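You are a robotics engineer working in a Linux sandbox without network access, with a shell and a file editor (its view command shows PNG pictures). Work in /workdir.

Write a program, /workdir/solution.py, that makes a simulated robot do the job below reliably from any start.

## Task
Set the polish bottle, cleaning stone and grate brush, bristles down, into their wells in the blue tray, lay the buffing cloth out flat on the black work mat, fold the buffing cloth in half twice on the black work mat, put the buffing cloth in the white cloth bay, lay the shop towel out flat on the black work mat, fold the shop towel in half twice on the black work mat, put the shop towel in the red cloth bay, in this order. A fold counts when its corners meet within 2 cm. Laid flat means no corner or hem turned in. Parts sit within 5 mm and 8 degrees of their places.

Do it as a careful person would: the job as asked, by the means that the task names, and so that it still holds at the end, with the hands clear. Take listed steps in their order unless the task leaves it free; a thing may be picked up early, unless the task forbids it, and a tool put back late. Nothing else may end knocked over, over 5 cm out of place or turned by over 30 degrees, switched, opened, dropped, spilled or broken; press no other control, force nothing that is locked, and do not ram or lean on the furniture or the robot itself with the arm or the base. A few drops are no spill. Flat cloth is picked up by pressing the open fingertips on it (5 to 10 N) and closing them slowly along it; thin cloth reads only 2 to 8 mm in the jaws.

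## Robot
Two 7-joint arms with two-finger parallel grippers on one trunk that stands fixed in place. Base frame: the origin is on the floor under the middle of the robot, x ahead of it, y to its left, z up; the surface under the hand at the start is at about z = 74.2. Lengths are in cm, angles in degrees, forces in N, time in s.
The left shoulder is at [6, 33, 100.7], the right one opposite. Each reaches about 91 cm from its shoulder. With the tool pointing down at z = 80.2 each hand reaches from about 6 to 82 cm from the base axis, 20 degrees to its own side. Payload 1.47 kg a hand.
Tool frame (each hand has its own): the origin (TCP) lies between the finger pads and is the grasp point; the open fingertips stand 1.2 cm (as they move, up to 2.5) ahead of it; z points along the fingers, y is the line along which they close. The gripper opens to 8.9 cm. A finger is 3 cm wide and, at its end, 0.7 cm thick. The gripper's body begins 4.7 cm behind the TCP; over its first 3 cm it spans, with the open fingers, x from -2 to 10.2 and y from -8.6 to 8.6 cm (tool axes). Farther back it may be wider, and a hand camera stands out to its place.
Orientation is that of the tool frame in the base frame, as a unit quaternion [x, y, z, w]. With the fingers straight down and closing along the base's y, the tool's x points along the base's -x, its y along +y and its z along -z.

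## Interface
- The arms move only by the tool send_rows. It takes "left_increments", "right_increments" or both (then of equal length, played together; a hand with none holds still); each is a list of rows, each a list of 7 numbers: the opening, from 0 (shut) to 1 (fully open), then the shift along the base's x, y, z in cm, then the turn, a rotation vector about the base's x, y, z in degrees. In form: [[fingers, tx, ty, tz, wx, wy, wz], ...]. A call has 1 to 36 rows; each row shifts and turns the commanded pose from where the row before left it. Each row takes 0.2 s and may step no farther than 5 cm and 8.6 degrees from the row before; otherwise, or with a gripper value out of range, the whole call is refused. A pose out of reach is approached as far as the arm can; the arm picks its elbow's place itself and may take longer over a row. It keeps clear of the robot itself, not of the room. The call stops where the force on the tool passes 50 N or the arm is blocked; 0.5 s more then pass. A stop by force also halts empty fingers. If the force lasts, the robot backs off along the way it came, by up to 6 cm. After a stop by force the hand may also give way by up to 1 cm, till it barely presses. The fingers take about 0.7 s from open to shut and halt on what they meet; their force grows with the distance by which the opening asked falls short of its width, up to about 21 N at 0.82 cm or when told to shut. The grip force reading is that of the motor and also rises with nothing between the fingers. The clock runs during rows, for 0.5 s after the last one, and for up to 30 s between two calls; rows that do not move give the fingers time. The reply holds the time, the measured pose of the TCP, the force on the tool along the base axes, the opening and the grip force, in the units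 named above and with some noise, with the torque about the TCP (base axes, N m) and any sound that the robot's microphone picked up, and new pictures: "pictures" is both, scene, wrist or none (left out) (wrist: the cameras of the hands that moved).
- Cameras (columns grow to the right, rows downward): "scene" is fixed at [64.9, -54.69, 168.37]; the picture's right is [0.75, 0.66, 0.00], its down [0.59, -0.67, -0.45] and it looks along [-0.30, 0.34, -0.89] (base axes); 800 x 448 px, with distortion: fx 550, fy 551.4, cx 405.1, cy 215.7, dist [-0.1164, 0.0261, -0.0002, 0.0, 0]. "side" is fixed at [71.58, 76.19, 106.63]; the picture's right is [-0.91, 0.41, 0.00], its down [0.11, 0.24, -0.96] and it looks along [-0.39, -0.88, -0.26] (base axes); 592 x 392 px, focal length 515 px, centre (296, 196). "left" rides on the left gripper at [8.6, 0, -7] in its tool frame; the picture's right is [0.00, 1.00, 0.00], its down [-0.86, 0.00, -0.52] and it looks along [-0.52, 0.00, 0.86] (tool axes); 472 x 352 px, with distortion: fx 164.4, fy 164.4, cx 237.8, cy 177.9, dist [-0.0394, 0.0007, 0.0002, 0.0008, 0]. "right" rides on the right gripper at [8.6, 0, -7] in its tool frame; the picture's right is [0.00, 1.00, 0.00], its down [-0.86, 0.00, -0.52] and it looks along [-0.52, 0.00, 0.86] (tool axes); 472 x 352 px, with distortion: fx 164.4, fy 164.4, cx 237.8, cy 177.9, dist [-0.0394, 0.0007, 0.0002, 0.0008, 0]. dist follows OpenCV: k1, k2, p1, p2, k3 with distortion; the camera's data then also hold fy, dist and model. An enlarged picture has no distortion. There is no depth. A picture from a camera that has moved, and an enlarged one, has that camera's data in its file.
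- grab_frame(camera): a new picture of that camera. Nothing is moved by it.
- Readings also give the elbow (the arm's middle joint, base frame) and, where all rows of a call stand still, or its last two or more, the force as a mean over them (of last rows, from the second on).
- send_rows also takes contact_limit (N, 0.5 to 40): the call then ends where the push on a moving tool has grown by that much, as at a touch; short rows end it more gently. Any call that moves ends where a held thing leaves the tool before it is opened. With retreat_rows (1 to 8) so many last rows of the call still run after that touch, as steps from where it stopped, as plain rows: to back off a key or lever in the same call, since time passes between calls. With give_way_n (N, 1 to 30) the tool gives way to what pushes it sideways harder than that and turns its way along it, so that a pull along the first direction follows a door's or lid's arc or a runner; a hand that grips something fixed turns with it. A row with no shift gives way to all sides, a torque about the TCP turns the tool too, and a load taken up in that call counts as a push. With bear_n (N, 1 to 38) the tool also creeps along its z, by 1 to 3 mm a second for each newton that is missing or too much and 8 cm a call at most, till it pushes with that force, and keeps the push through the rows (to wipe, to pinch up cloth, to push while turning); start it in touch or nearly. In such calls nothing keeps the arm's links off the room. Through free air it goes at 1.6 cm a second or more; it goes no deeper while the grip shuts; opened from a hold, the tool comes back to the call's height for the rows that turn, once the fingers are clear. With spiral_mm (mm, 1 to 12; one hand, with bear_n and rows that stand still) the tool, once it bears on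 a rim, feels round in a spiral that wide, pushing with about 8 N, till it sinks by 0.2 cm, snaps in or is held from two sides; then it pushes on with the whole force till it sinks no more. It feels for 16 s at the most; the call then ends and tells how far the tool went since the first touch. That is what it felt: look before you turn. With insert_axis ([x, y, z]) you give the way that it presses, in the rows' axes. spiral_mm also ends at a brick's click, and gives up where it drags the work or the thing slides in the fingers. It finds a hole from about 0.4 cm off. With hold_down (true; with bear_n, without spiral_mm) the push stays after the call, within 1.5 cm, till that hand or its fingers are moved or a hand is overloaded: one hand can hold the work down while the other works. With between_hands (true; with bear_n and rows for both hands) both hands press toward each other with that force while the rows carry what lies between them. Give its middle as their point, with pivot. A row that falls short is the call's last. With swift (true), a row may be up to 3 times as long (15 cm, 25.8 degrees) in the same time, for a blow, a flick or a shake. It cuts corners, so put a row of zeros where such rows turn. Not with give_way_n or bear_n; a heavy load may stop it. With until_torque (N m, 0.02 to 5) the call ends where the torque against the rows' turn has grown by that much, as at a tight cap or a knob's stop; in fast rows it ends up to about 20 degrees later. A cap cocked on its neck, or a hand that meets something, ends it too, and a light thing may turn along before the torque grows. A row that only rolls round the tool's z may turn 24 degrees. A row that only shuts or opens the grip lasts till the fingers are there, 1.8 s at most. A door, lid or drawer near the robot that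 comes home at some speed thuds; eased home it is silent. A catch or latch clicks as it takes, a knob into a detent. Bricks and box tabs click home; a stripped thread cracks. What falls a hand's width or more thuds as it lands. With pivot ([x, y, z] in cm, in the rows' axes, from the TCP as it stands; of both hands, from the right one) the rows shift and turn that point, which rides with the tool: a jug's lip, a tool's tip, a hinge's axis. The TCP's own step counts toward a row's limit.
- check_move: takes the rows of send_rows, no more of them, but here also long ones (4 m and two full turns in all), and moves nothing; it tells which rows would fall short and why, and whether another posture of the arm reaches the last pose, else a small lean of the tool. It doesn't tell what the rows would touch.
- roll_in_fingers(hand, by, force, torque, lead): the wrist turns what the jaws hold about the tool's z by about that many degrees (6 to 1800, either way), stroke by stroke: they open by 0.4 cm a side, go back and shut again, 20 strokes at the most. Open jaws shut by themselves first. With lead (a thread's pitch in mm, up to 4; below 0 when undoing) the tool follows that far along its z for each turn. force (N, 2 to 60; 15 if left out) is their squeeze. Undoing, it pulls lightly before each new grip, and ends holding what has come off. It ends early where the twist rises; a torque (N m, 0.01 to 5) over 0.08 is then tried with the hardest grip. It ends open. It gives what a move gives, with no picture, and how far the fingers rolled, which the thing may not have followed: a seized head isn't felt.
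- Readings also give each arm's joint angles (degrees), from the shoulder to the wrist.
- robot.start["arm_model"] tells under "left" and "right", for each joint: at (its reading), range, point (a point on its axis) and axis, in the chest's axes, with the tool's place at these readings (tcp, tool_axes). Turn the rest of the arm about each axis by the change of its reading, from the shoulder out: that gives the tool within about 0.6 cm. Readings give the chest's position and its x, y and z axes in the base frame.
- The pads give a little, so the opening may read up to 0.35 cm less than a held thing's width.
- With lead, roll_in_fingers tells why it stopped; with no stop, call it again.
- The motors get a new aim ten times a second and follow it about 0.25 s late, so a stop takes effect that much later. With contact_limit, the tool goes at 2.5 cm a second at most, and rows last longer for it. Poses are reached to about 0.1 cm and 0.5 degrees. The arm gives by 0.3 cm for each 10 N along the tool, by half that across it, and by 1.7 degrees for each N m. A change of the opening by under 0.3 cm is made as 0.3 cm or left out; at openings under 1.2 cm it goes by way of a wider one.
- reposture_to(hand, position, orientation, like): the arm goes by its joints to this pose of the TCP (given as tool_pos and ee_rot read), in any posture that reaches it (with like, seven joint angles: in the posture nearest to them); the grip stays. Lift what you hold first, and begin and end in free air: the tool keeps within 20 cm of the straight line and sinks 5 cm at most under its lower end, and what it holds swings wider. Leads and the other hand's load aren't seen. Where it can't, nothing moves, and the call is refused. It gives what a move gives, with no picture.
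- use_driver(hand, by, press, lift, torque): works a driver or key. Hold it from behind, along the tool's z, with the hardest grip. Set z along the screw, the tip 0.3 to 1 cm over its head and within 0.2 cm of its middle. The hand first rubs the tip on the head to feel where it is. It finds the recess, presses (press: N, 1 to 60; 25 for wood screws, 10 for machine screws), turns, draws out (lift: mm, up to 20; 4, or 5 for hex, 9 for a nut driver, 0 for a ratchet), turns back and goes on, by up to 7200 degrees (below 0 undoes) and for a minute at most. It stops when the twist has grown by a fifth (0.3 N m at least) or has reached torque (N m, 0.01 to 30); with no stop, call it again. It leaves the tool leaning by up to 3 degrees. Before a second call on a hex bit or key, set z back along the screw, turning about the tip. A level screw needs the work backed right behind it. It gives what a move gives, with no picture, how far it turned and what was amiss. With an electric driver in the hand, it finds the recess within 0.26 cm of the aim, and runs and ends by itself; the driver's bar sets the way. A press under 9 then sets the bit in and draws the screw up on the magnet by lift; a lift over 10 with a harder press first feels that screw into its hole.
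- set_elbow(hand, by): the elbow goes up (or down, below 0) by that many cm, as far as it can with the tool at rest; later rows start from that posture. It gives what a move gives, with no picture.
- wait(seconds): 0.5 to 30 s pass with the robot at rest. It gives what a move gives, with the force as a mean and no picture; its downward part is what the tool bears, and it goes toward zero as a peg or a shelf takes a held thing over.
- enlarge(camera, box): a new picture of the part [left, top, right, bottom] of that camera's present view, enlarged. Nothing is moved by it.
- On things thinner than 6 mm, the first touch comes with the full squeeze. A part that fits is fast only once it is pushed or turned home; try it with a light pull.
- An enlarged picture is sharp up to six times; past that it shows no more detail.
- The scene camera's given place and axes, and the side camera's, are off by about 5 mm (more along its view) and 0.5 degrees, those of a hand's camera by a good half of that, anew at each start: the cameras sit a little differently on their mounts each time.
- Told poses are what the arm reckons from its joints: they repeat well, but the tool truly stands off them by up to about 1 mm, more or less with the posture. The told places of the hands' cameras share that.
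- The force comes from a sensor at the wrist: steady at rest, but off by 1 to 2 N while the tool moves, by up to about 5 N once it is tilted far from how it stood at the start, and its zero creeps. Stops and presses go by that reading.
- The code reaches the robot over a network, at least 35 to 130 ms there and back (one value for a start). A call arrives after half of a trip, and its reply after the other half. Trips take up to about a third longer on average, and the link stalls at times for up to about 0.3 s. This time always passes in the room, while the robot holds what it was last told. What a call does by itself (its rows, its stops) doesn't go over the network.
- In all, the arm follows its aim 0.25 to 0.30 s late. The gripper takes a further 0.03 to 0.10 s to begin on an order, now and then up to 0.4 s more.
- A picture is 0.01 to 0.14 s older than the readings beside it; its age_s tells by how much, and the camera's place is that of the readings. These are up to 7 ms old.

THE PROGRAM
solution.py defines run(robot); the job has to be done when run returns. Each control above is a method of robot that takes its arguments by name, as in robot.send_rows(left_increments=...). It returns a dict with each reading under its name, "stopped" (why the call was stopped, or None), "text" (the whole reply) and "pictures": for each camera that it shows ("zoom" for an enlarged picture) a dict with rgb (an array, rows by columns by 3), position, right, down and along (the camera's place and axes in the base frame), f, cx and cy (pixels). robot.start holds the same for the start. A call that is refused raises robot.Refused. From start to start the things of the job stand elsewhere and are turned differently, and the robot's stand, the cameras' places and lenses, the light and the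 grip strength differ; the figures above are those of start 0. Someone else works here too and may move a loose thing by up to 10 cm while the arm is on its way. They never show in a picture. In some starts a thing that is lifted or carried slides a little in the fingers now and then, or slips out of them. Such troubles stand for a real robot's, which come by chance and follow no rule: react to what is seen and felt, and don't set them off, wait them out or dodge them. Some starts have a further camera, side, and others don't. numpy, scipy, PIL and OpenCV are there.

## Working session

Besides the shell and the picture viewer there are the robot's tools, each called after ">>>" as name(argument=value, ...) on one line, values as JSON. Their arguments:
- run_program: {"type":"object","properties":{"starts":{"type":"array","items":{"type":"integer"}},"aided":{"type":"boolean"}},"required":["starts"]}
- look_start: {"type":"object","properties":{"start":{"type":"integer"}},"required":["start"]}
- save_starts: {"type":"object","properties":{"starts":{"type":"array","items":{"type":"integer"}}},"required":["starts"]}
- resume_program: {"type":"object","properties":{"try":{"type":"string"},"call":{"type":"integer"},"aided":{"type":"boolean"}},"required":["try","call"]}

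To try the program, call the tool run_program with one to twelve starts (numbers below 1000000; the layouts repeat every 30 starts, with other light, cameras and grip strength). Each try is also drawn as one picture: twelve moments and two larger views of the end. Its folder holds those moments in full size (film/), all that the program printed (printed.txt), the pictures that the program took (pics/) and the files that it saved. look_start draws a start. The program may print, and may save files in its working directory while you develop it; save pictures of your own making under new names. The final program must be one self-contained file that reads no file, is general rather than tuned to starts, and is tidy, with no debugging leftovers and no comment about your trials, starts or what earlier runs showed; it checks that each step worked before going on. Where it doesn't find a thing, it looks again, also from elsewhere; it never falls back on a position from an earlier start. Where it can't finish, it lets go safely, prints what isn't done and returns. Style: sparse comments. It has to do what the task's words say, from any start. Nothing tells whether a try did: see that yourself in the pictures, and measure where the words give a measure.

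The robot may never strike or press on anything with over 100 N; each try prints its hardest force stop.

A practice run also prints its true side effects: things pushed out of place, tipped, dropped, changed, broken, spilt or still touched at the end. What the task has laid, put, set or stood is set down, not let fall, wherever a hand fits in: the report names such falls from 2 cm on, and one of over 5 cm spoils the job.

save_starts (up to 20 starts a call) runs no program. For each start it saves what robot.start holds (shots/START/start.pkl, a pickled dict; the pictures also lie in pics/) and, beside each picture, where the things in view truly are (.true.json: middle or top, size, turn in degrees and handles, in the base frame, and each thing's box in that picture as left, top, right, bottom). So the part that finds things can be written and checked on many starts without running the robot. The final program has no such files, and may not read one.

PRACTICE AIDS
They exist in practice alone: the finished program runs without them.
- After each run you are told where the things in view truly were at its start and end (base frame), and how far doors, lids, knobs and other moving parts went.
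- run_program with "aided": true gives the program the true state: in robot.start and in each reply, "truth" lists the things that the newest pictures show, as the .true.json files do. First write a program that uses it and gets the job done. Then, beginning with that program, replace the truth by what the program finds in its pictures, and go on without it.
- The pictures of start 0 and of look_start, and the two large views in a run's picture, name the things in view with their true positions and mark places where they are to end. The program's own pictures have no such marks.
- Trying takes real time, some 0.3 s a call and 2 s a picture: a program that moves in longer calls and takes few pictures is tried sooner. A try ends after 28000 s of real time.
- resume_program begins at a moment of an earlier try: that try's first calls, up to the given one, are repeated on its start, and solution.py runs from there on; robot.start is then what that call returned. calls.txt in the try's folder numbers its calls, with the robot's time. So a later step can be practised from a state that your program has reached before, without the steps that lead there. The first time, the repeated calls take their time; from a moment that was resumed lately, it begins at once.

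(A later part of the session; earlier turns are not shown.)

>>> run_program(starts=[73,74,75,76,77,78,79,80,81,82,83,84])

```text
start 73: the program ran to its end; ended at 601 s after 343 calls; force stops 0; side effects: none; picture: runs/124_start73/film.png
truly, at the start (base frame, cm): polish bottle middle [55.4, -18.4, 80.1], turned -158.0 degrees; cleaning stone middle [53.7, -7.3, 76.3], turned 176.0 degrees; grate brush middle [38.1, -16.9, 76.1], turned 15.0 degrees; buffing cloth middle [39.8, 24.3, 74.6], its own corners [[29.1, 37.5, 74.1], [30.9, 11.4, 74.1], [49.6, 10.7, 74.1], [49.6, 36.8, 74.1]], 62% lying open; black work mat top [50.6, -11.1, 74.2], turned -90.0 degrees; white cloth bay top [41.6, -45.3, 74.3], turned -90.0 degrees; shop towel middle [65.2, 25.6, 74.8], its own corners [[56.7, 38.3, 74.1], [54.0, 12.2, 74.1], [76.0, 13.8, 74.1], [75.0, 39.5, 74.1]], 61% lying open; red cloth bay top [59.6, -45.3, 74.3], turned -90.0 degrees; care kit tray middle [50.6, -42.1, 75.5], turned -90.0 degrees
truly, at the end (base frame, cm): polish bottle middle [37.8, -32.5, 80.3], turned -158.0 degrees; cleaning stone middle [46.6, -32.6, 76.5], turned 90.0 degrees; grate brush middle [60.1, -32.7, 76.3], turned -90.0 degrees; buffing cloth middle [41.3, -44.1, 74.9], its own corners [[33.8, -38.6, 74.5], [33.8, -38.8, 75.7], [34.1, -37.8, 75.5], [34.9, -37.7, 74.7]], 27% lying open; black work mat top [50.6, -11.1, 74.2], turned -90.0 degrees; white cloth bay top [41.6, -45.3, 74.3], turned -90.0 degrees; shop towel middle [59.6, -44.9, 74.9], its own corners [[66.5, -51.1, 74.5], [66.1, -51.8, 74.9], [66.5, -51.4, 74.8], [66.0, -51.3, 74.6]], 26% lying open; red cloth bay top [59.6, -45.4, 74.3], turned -90.0 degrees; care kit tray middle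 [50.6, -42.2, 75.5], turned -90.0 degrees

start 74: the program ran to its end; ended at 730 s after 395 calls; force stops 0; side effects: none; picture: runs/124_start74/film.png
truly, at the start (base frame, cm): polish bottle middle [48.1, -0.5, 80.1], turned 104.0 degrees; cleaning stone middle [65.7, -17.7, 76.3], turned -140.0 degrees; grate brush middle [50.8, -12.7, 76.1], turned -134.0 degrees; buffing cloth middle [42.0, 27.6, 74.6], its own corners [[31.5, 41.2, 74.1], [33.3, 14.6, 74.1], [51.9, 14.1, 74.1], [51.5, 40.3, 74.1]], 62% lying open; black work mat top [50.6, -6.1, 74.2], turned -90.0 degrees; white cloth bay top [41.6, -40.3, 74.3], turned -90.0 degrees; shop towel middle [67.3, 32.7, 74.9], its own corners [[59.7, 45.9, 74.1], [55.0, 20.2, 74.2], [77.2, 20.3, 74.1], [78.0, 45.9, 74.1]], 61% lying open; red cloth bay top [59.6, -40.3, 74.3], turned -90.0 degrees; polish carton middle [90.2, 39.1, 80.5], turned -88.0 degrees; care kit tray middle [50.6, -37.1, 75.5], turned -90.0 degrees
truly, at the end (base frame, cm): polish bottle middle [37.5, -27.4, 80.3], turned 102.0 degrees; cleaning stone middle [46.4, -27.5, 76.5], turned -91.0 degrees; grate brush middle [59.8, -27.6, 76.3], turned -91.0 degrees; buffing cloth middle [40.3, -40.2, 74.9], its own corners [[33.7, -33.9, 74.5], [33.3, -34.3, 76.1], [32.6, -33.9, 74.6], [33.9, -34.1, 75.0]], 28% lying open; black work mat top [50.6, -6.1, 74.2], turned -90.0 degrees; white cloth bay top [41.3, -40.3, 74.3], turned -90.0 degrees; shop towel middle [58.5, -42.8, 75.3], its own corners [[65.6, -34.4, 74.5], [64.0, -38.0, 75.0], [64.7, -38.3, 74.8], [66.0, -36.7, 76.1]], 28% lying open; red cloth bay top [59.3, -40.4, 74.3], turned -90.0 degrees; care kit tray middle [50.3, -37.2, 75.5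], turned -90.0 degrees
shop towel: a layer has stayed on the mat
Not done: the shop towel is at its bay, but does not lie in it as a neat packet.

start 75: the program ran to its end; ended at 675 s after 378 calls; force stops 1, the hardest at 50 N; side effects: none; picture: runs/124_start75/film.png
truly, at the start (base frame, cm): polish bottle middle [43.8, -10.1, 80.1], turned 174.0 degrees; cleaning stone middle [41.4, -3.0, 76.3], turned -124.0 degrees; grate brush middle [55.3, -4.0, 76.1], turned -67.0 degrees; buffing cloth middle [35.2, 33.0, 74.6], its own corners [[24.3, 46.2, 74.1], [26.6, 19.9, 74.1], [45.3, 19.6, 74.1], [44.7, 45.7, 74.1]], 63% lying open; black work mat top [45.6, -1.1, 74.2], turned -90.0 degrees; white cloth bay top [36.6, -35.3, 74.3], turned -90.0 degrees; shop towel middle [64.2, 35.2, 74.9], its own corners [[59.2, 49.6, 74.1], [49.9, 25.0, 74.2], [71.7, 21.1, 74.1], [77.2, 46.3, 74.1]], 61% lying open; red cloth bay top [54.6, -35.3, 74.3], turned -90.0 degrees; care kit tray middle [45.6, -32.1, 75.5], turned -90.0 degrees
truly, at the end (base frame, cm): polish bottle middle [32.8, -22.6, 80.3], turned 173.0 degrees; cleaning stone middle [41.5, -22.5, 76.5], turned -90.0 degrees; grate brush middle [55.0, -22.5, 76.3], turned -90.0 degrees; buffing cloth middle [36.3, -35.0, 74.9], its own corners [[29.0, -28.8, 74.5], [29.6, -29.4, 75.9], [29.5, -28.5, 75.5], [30.0, -28.5, 74.7]], 26% lying open; black work mat top [45.6, -1.1, 74.2], turned -90.0 degrees; white cloth bay top [36.5, -35.3, 74.3], turned -90.0 degrees; shop towel middle [53.9, -36.3, 75.0], its own corners [[59.0, -27.1, 74.5], [60.4, -31.3, 75.0], [60.7, -30.4, 74.7], [60.1, -29.3, 75.1]], 27% lying open; red cloth bay top [54.5, -35.4, 74.3], turned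 -90.0 degrees; care kit tray middle [45.5, -32.1, 75.5], turned -90.0 degrees
shop towel: a layer has stayed on the mat
Not done: the shop towel is at its bay, but does not lie in it as a neat packet.

start 76: the program ran to its end; ended at 680 s after 376 calls; force stops 0; side effects: none; picture: runs/124_start76/film.png
truly, at the start (base frame, cm): polish bottle middle [27.2, 10.8, 80.1], turned 85.0 degrees; cleaning stone middle [30.1, -8.2, 76.3], turned -154.0 degrees; grate brush middle [45.7, -10.5, 76.1], turned -119.0 degrees; buffing cloth middle [29.9, 32.8, 74.5], its own corners [[18.2, 45.6, 74.1], [21.8, 19.4, 74.1], [40.4, 19.8, 74.1], [38.9, 45.9, 74.1]], 64% lying open; black work mat top [40.6, -1.1, 74.2], turned -90.0 degrees; white cloth bay top [31.6, -35.3, 74.3], turned -90.0 degrees; shop towel middle [56.3, 35.7, 74.8], its own corners [[51.8, 50.2, 74.1], [41.9, 25.9, 74.2], [63.5, 21.4, 74.1], [69.6, 46.4, 74.1]], 61% lying open; red cloth bay top [49.6, -35.3, 74.3], turned -90.0 degrees; care kit tray middle [40.6, -32.1, 75.5], turned -90.0 degrees
truly, at the end (base frame, cm): polish bottle middle [27.9, -22.6, 80.3], turned 85.0 degrees; cleaning stone middle [36.4, -22.6, 76.5], turned 90.0 degrees; grate brush middle [50.0, -22.7, 76.3], turned -90.0 degrees; buffing cloth middle [31.1, -34.4, 74.9], its own corners [[24.1, -29.6, 74.6], [24.6, -28.3, 75.8], [23.2, -27.5, 74.9], [24.8, -28.6, 74.5]], 29% lying open; black work mat top [40.6, -1.1, 74.2], turned -90.0 degrees; white cloth bay top [31.5, -35.3, 74.3], turned -90.0 degrees; shop towel middle [50.0, -36.1, 74.9], its own corners [[57.2, -42.0, 74.5], [57.1, -41.9, 75.0], [57.2, -42.5, 74.8], [57.1, -42.4, 74.6]], 27% lying open; red cloth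 bay top [49.5, -35.4, 74.3], turned -90.0 degrees; care kit tray middle [40.5, -32.2, 75.5], turned -90.0 degrees; polish carton middle [80.2, 44.1, 80.5], turned -88.0 degrees

start 77: the program ran to its end; ended at 644 s after 343 calls; force stops 0; side effects: none; picture: runs/124_start77/film.png
truly, at the start (base frame, cm): polish bottle middle [61.4, -16.0, 80.1], turned -118.0 degrees; cleaning stone middle [68.8, -7.6, 76.3], turned -42.0 degrees; grate brush middle [46.1, -4.4, 76.1], turned -93.0 degrees; buffing cloth middle [40.2, 25.4, 74.5], its own corners [[29.2, 38.3, 74.1], [31.8, 12.2, 74.1], [50.5, 12.2, 74.1], [49.5, 38.3, 74.1]], 63% lying open; black work mat top [50.6, -11.1, 74.2], turned -90.0 degrees; white cloth bay top [41.6, -45.3, 74.3], turned -90.0 degrees; shop towel middle [65.6, 22.3, 74.8], its own corners [[57.9, 35.4, 74.1], [53.7, 9.6, 74.2], [75.7, 10.0, 74.1], [76.1, 35.7, 74.1]], 61% lying open; red cloth bay top [59.6, -45.3, 74.3], turned -90.0 degrees; care kit tray middle [50.6, -42.1, 75.5], turned -90.0 degrees
truly, at the end (base frame, cm): polish bottle middle [37.7, -32.4, 80.3], turned -118.0 degrees; cleaning stone middle [46.4, -32.6, 76.5], turned -91.0 degrees; grate brush middle [59.9, -32.6, 76.3], turned -91.0 degrees; buffing cloth middle [40.8, -44.5, 74.9], its own corners [[33.7, -39.3, 74.5], [33.0, -39.4, 76.2], [33.2, -38.2, 74.6], [34.4, -38.9, 74.7]], 28% lying open; black work mat top [50.6, -11.1, 74.2], turned -90.0 degrees; white cloth bay top [41.3, -45.3, 74.3], turned -90.0 degrees; shop towel middle [59.7, -45.1, 75.0], its own corners [[66.5, -51.9, 74.6], [65.5, -51.6, 75.1], [66.1, -52.0, 74.6], [65.6, -52.3, 74.6]], 26% lying open; red cloth bay top [59.3, -45.4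, 74.3], turned -90.0 degrees; care kit tray middle [50.3, -42.1, 75.5], turned -90.0 degrees

start 78: the program ran to its end; ended at 679 s after 386 calls; force stops 0; side effects: none; picture: runs/124_start78/film.png
truly, at the start (base frame, cm): polish bottle middle [60.8, -11.6, 80.1], turned -29.0 degrees; cleaning stone middle [53.4, 3.0, 76.3], turned 70.0 degrees; grate brush middle [44.5, -7.0, 76.1], turned 7.0 degrees; buffing cloth middle [42.0, 32.6, 74.6], its own corners [[31.5, 46.2, 74.1], [33.3, 19.6, 74.1], [51.9, 19.1, 74.1], [51.5, 45.3, 74.1]], 62% lying open; black work mat top [50.6, -1.1, 74.2], turned -90.0 degrees; white cloth bay top [41.6, -35.3, 74.3], turned -90.0 degrees; shop towel middle [68.8, 37.0, 74.9], its own corners [[59.8, 49.4, 74.1], [57.8, 23.4, 74.2], [79.8, 25.5, 74.1], [78.1, 51.2, 74.1]], 60% lying open; red cloth bay top [59.6, -35.3, 74.3], turned -90.0 degrees; care kit tray middle [50.6, -32.1, 75.5], turned -90.0 degrees
truly, at the end (base frame, cm): polish bottle middle [37.7, -22.4, 80.3], turned -29.0 degrees; cleaning stone middle [46.6, -22.6, 76.5], turned 90.0 degrees; grate brush middle [60.1, -22.6, 76.3], turned -90.0 degrees; buffing cloth middle [40.1, -35.1, 74.9], its own corners [[33.8, -29.2, 74.5], [33.5, -32.2, 78.2], [32.9, -30.7, 75.1], [34.1, -29.1, 74.8]], 28% lying open; black work mat top [50.6, -1.1, 74.2], turned -90.0 degrees; white cloth bay top [41.6, -35.3, 74.3], turned -90.0 degrees; shop towel middle [60.4, -35.2, 74.9], its own corners [[67.6, -41.1, 74.5], [67.3, -41.3, 74.8], [67.4, -41.5, 74.6], [67.0, -41.6, 74.5]], 26% lying open; red cloth bay top [59.6, -35.4, 74.3], turned -90.0 degrees; care kit tray middle [50.6, -32.1, 75.5], turned -90.0 degrees
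Not done: the buffing cloth is at its bay, but does not lie in it as a neat packet.

start 79: the program ran to its end; ended at 649 s after 372 calls; force stops 0; side effects: none; picture: runs/124_start79/film.png
truly, at the start (base frame, cm): polish bottle middle [31.0, -11.6, 80.1], turned 88.0 degrees; cleaning stone middle [50.3, -13.2, 76.3], turned -27.0 degrees; grate brush middle [39.0, 0.7, 76.1], turned 28.0 degrees; buffing cloth middle [32.0, 27.6, 74.6], its own corners [[21.5, 41.2, 74.1], [23.3, 14.6, 74.1], [41.9, 14.1, 74.1], [41.5, 40.3, 74.1]], 62% lying open; black work mat top [40.6, -6.1, 74.2], turned -90.0 degrees; white cloth bay top [31.6, -40.3, 74.3], turned -90.0 degrees; shop towel middle [55.8, 28.9, 74.8], its own corners [[48.4, 42.2, 74.1], [43.6, 16.5, 74.2], [65.8, 16.5, 74.1], [66.6, 42.2, 74.1]], 60% lying open; red cloth bay top [49.6, -40.3, 74.3], turned -90.0 degrees; care kit tray middle [40.6, -37.1, 75.5], turned -90.0 degrees
truly, at the end (base frame, cm): polish bottle middle [27.8, -27.4, 80.3], turned 84.0 degrees; cleaning stone middle [36.6, -27.5, 76.5], turned -90.0 degrees; grate brush middle [50.0, -27.6, 76.3], turned 90.0 degrees; buffing cloth middle [30.9, -40.3, 74.9], its own corners [[24.7, -33.7, 74.5], [24.2, -33.8, 76.1], [23.9, -33.2, 74.9], [25.6, -33.8, 74.9]], 28% lying open; black work mat top [40.6, -6.1, 74.2], turned -90.0 degrees; white cloth bay top [31.5, -40.3, 74.3], turned -90.0 degrees; shop towel middle [49.3, -40.8, 75.0], its own corners [[55.6, -47.8, 74.5], [55.7, -47.5, 75.5], [55.4, -48.1, 74.6], [54.4, -47.5, 75.0]], 26% lying open; red cloth bay top [49.5, -40.4, 74.3], turned -90.0 degrees; care kit tray middle [40.5, -37.1, 75.5], turned -90.0 degrees; polish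 carton middle [80.2, 39.1, 80.5], turned -88.0 degrees

start 80: the program ran to its end; ended at 648 s after 357 calls; force stops 0; side effects: none; picture: runs/124_start80/film.png
truly, at the start (base frame, cm): polish bottle middle [32.5, -13.7, 80.1], turned -112.0 degrees; cleaning stone middle [52.8, -9.1, 76.3], turned -90.0 degrees; grate brush middle [44.1, -17.9, 76.1], turned -9.0 degrees; buffing cloth middle [29.0, 28.2, 74.5], its own corners [[18.3, 41.8, 74.1], [21.2, 14.8, 74.1], [39.0, 14.7, 74.1], [38.6, 40.8, 74.1]], 63% lying open; black work mat top [40.6, -11.1, 74.2], turned -90.0 degrees; white cloth bay top [31.6, -45.3, 74.3], turned -90.0 degrees; shop towel middle [55.9, 24.6, 74.8], its own corners [[52.4, 39.4, 74.1], [40.7, 15.8, 74.2], [62.0, 9.8, 74.1], [69.9, 34.3, 74.1]], 61% lying open; red cloth bay top [49.6, -45.3, 74.3], turned -90.0 degrees; care kit tray middle [40.6, -42.1, 75.5], turned -90.0 degrees
truly, at the end (base frame, cm): polish bottle middle [27.7, -32.4, 80.3], turned -112.0 degrees; cleaning stone middle [36.4, -32.6, 76.5], turned -90.0 degrees; grate brush middle [50.1, -32.6, 76.4], turned -91.0 degrees; buffing cloth middle [31.2, -44.7, 74.9], its own corners [[24.0, -39.2, 74.5], [23.4, -40.0, 75.9], [24.2, -38.2, 75.4], [25.0, -38.9, 74.6]], 27% lying open; black work mat top [40.6, -11.1, 74.2], turned -90.0 degrees; white cloth bay top [31.4, -45.3, 74.3], turned -90.0 degrees; shop towel middle [49.3, -45.4, 75.1], its own corners [[56.8, -50.4, 74.5], [56.7, -50.3, 75.0], [55.8, -53.1, 74.5], [56.3, -50.7, 74.6]], 27% lying open; red cloth bay top [49.4, -45.4, 74.3], turned -90.0 degrees; care kit tray middle [40.5, -42.1, 75.5], turned -90.0 degrees; polish carton middle [80.2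, 34.1, 80.5], turned -88.0 degrees
Not done: the shop towel is at its bay, but does not lie in it as a neat packet.

start 81: the program ran to its end; ended at 649 s after 350 calls; force stops 0; side effects: none; picture: runs/124_start81/film.png
truly, at the start (base frame, cm): polish bottle middle [62.5, -12.2, 80.1], turned 32.0 degrees; cleaning stone middle [56.0, 1.0, 76.3], turned 112.0 degrees; grate brush middle [46.2, -2.8, 76.1], turned -169.0 degrees; buffing cloth middle [42.0, 32.6, 74.6], its own corners [[31.5, 46.2, 74.1], [33.3, 19.6, 74.1], [51.9, 19.1, 74.1], [51.5, 45.3, 74.1]], 62% lying open; black work mat top [50.6, -1.1, 74.2], turned -90.0 degrees; white cloth bay top [41.6, -35.3, 74.3], turned -90.0 degrees; shop towel middle [69.0, 35.4, 74.8], its own corners [[60.7, 48.2, 74.1], [57.6, 22.3, 74.2], [79.6, 23.5, 74.1], [79.0, 49.2, 74.1]], 61% lying open; red cloth bay top [59.6, -35.3, 74.3], turned -90.0 degrees; care kit tray middle [50.6, -32.1, 75.5], turned -90.0 degrees
truly, at the end (base frame, cm): polish bottle middle [37.7, -22.5, 80.3], turned 32.0 degrees; cleaning stone middle [46.4, -22.6, 76.5], turned 90.0 degrees; grate brush middle [59.9, -22.7, 76.3], turned -90.0 degrees; buffing cloth middle [40.9, -35.3, 75.0], its own corners [[34.0, -29.4, 74.5], [33.8, -30.0, 75.8], [32.8, -29.4, 75.1], [34.6, -29.5, 74.6]], 28% lying open; black work mat top [50.6, -1.1, 74.2], turned -90.0 degrees; white cloth bay top [41.4, -35.3, 74.3], turned -90.0 degrees; shop towel middle [60.1, -35.2, 75.1], its own corners [[66.5, -41.6, 74.5], [66.4, -41.8, 74.9], [68.0, -40.6, 74.5], [66.5, -41.4, 74.9]], 26% lying open; red cloth bay top [59.4, -35.4, 74.3], turned -90.0 degrees; care kit tray middle [50.4, -32.2,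 75.5], turned -90.0 degrees

start 82: the program ran to its end; ended at 608 s after 354 calls; force stops 0; side effects: none; picture: runs/124_start82/film.png
truly, at the start (base frame, cm): polish bottle middle [54.6, -10.7, 80.1], turned -86.0 degrees; cleaning stone middle [46.2, -8.1, 76.3], turned 39.0 degrees; grate brush middle [62.7, -10.3, 76.1], turned 23.0 degrees; buffing cloth middle [42.0, 22.6, 74.6], its own corners [[31.5, 36.2, 74.1], [33.3, 9.6, 74.1], [51.9, 9.1, 74.1], [51.5, 35.3, 74.1]], 62% lying open; black work mat top [50.6, -11.1, 74.2], turned -90.0 degrees; white cloth bay top [41.6, -45.3, 74.3], turned -90.0 degrees; shop towel middle [69.3, 26.1, 74.8], its own corners [[62.6, 39.7, 74.1], [56.3, 14.5, 74.1], [78.6, 12.9, 74.1], [80.9, 38.5, 74.1]], 60% lying open; red cloth bay top [59.6, -45.3, 74.3], turned -90.0 degrees; care kit tray middle [50.6, -42.1, 75.5], turned -90.0 degrees
truly, at the end (base frame, cm): polish bottle middle [37.6, -32.3, 80.3], turned -87.0 degrees; cleaning stone middle [46.3, -32.5, 76.5], turned 89.0 degrees; grate brush middle [59.9, -32.6, 76.3], turned 90.0 degrees; buffing cloth middle [41.2, -44.0, 74.9], its own corners [[33.8, -38.3, 74.5], [33.7, -38.8, 76.0], [34.1, -37.7, 75.2], [34.9, -38.2, 74.6]], 26% lying open; black work mat top [50.6, -11.1, 74.2], turned -90.0 degrees; white cloth bay top [41.4, -45.3, 74.3], turned -90.0 degrees; shop towel middle [60.3, -44.5, 74.9], its own corners [[66.5, -51.0, 74.5], [67.0, -51.0, 75.1], [66.6, -52.3, 74.5], [66.6, -50.3, 74.6]], 28% lying open; red cloth bay top [59.4, -45.4, 74.3], turned -90.0 degrees; care kit tray middle [50.4, -42.2, 75.5], turned -90.0 degrees; gas valve middle [49.0, 76.1, 77.1], turned -90.0 degrees

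start 83: the program ran to its end; ended at 630 s after 349 calls; force stops 0; side effects: none; picture: runs/124_start83/film.png
truly, at the start (base frame, cm): polish bottle middle [57.7, -10.5, 80.1], turned -107.0 degrees; cleaning stone middle [68.7, -6.2, 76.3], turned -88.0 degrees; grate brush middle [51.8, 2.1, 76.1], turned -63.0 degrees; buffing cloth middle [39.5, 35.1, 74.5], its own corners [[28.4, 48.1, 74.1], [31.2, 21.7, 74.1], [50.0, 22.0, 74.1], [48.5, 48.1, 74.1]], 63% lying open; black work mat top [50.6, -1.1, 74.2], turned -90.0 degrees; white cloth bay top [41.6, -35.3, 74.3], turned -90.0 degrees; shop towel middle [69.5, 34.4, 74.9], its own corners [[60.4, 46.6, 74.1], [58.9, 20.5, 74.1], [81.0, 23.3, 74.1], [78.6, 48.8, 74.1]], 61% lying open; red cloth bay top [59.6, -35.3, 74.3], turned -90.0 degrees; care kit tray middle [50.6, -32.1, 75.5], turned -90.0 degrees
truly, at the end (base frame, cm): polish bottle middle [38.0, -22.5, 80.3], turned -108.0 degrees; cleaning stone middle [46.7, -22.6, 76.5], turned -90.0 degrees; grate brush middle [60.2, -22.6, 76.3], turned -90.0 degrees; buffing cloth middle [41.4, -35.0, 74.8], its own corners [[33.9, -29.3, 74.5], [33.4, -30.2, 75.9], [33.2, -29.8, 75.2], [35.0, -29.1, 74.7]], 27% lying open; black work mat top [50.6, -1.1, 74.2], turned -90.0 degrees; white cloth bay top [41.7, -35.3, 74.3], turned -90.0 degrees; shop towel middle [59.4, -34.9, 74.9], its own corners [[67.1, -40.4, 74.5], [67.2, -40.2, 75.1], [67.1, -40.5, 74.7], [66.5, -40.9, 74.7]], 27% lying open; red cloth bay top [59.7, -35.4, 74.3], turned -90.0 degrees; care kit tray middle [50.7, -32.1, 75.5], turned -90.0 degrees

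start 84: the program ran to its end; ended at 599 s after 348 calls; force stops 0; side effects: none; picture: runs/124_start84/film.png
truly, at the start (base frame, cm): polish bottle middle [36.1, 5.9, 80.1], turned 48.0 degrees; cleaning stone middle [48.1, -5.8, 76.3], turned 88.0 degrees; grate brush middle [60.6, 3.6, 76.1], turned 111.0 degrees; buffing cloth middle [34.9, 32.6, 74.5], its own corners [[23.6, 45.5, 74.2], [26.7, 19.4, 74.1], [44.9, 19.2, 74.1], [44.4, 45.3, 74.1]], 64% lying open; black work mat top [45.6, -1.1, 74.2], turned -90.0 degrees; white cloth bay top [36.6, -35.3, 74.3], turned -90.0 degrees; shop towel middle [59.6, 34.7, 74.9], its own corners [[53.2, 48.5, 74.1], [46.5, 23.1, 74.1], [68.6, 21.4, 74.1], [71.3, 47.1, 74.1]], 61% lying open; red cloth bay top [54.6, -35.3, 74.3], turned -90.0 degrees; care kit tray middle [45.6, -32.1, 75.5], turned -90.0 degrees
truly, at the end (base frame, cm): polish bottle middle [32.8, -22.4, 80.3], turned 48.0 degrees; cleaning stone middle [41.5, -22.5, 76.5], turned 90.0 degrees; grate brush middle [55.0, -22.5, 76.3], turned 90.0 degrees; buffing cloth middle [35.9, -34.6, 74.9], its own corners [[30.0, -27.4, 74.5], [30.8, -26.9, 75.6], [30.8, -26.8, 74.9], [30.6, -27.9, 74.6]], 27% lying open; black work mat top [45.6, -1.1, 74.2], turned -90.0 degrees; white cloth bay top [36.5, -35.3, 74.3], turned -90.0 degrees; shop towel middle [54.7, -35.9, 75.0], its own corners [[61.5, -42.8, 74.5], [60.5, -42.7, 75.1], [60.6, -43.3, 74.6], [60.8, -42.7, 74.7]], 26% lying open; red cloth bay top [54.5, -35.4, 74.3], turned -90.0 degrees; care kit tray middle [45.5, -32.1, 75.5], turned -90.0 degrees
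```

```bash
cd /workdir; cp solution.py dev/final_124.py; cat dev/eg.py; head -c 600 dev/e122.txt; echo; for s in 74 75 78 80; do echo "== $s"; cat runs/124_start$s/printed.txt; ls runs/124_start$s/pics | wc -l; done
```

```text
import numpy as np, sys
D = eval(open(sys.argv[1]).read())
for n, cs in D.items():
    out = []
    for c in cs:
        c = np.array(c); d = np.linalg.norm(c[:, None] - c, axis=-1); h = np.linalg.norm((c[:, None] - c)[..., :2], axis=-1)
        out.append(f'3D {d.max():.1f} xy {h.max():.1f} pairs {max(d[0,1], d[2,3]):.1f} ' + str(np.round((c[1:] - c[0]) * 10).astype(int).tolist()).replace(' ', '').ljust(42))
    print(n, *out)
{60:([[25.1,-38.1,74.5],[24.0,-38.5,75.8],[24.8,-37.2,75.1],[26.0,-38.7,74.6]],[[57.3,-51.1,74.5],[57.0,-51.6,74.9],[57.3,-51.9,74.5],[57.5,-50.5,74.7]]),
61:([[23.9,-29.6,74.5],[23.9,-30.7,76.2],[22.8,-31.0,75.7],[24.7,-29.6,74.8]],[[56.3,-41.3,74.5],[55.3,-41.9,75.0],[55.6,-41.6,74.6],[54.2,-42.3,74.6]]),
62:([[29.5,-24.5,74.5],[30.5,-25.0,76.1],[28.5,-25.1,74.8],[30.0,-24.4,75.0]],[[61.9,-35.1,74.5],[61.7,-36.3,74.8],[62.2,-36.7,74.5],[61.9,-33.4,74.6]]),
63:([[39.2,-29.0,74.5],[38.7,-29.7,75.8],[37.9,-29.5,75.2],[39.6,-29.2,74.8]],[[71.4,-41.0,74.5],[70.7,-41.0,75.0],[71.5,-40.6,74.6],[70.
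== 74
shop towel: a layer has stayed on the mat
Not done: the shop towel is at its bay, but does not lie in it as a neat packet.
178
== 75
shop towel: a layer has stayed on the mat
Not done: the shop towel is at its bay, but does not lie in it as a neat packet.
170
== 78
Not done: the buffing cloth is at its bay, but does not lie in it as a neat packet.
180
== 80
Not done: the shop towel is at its bay, but does not lie in it as a neat packet.
164
```

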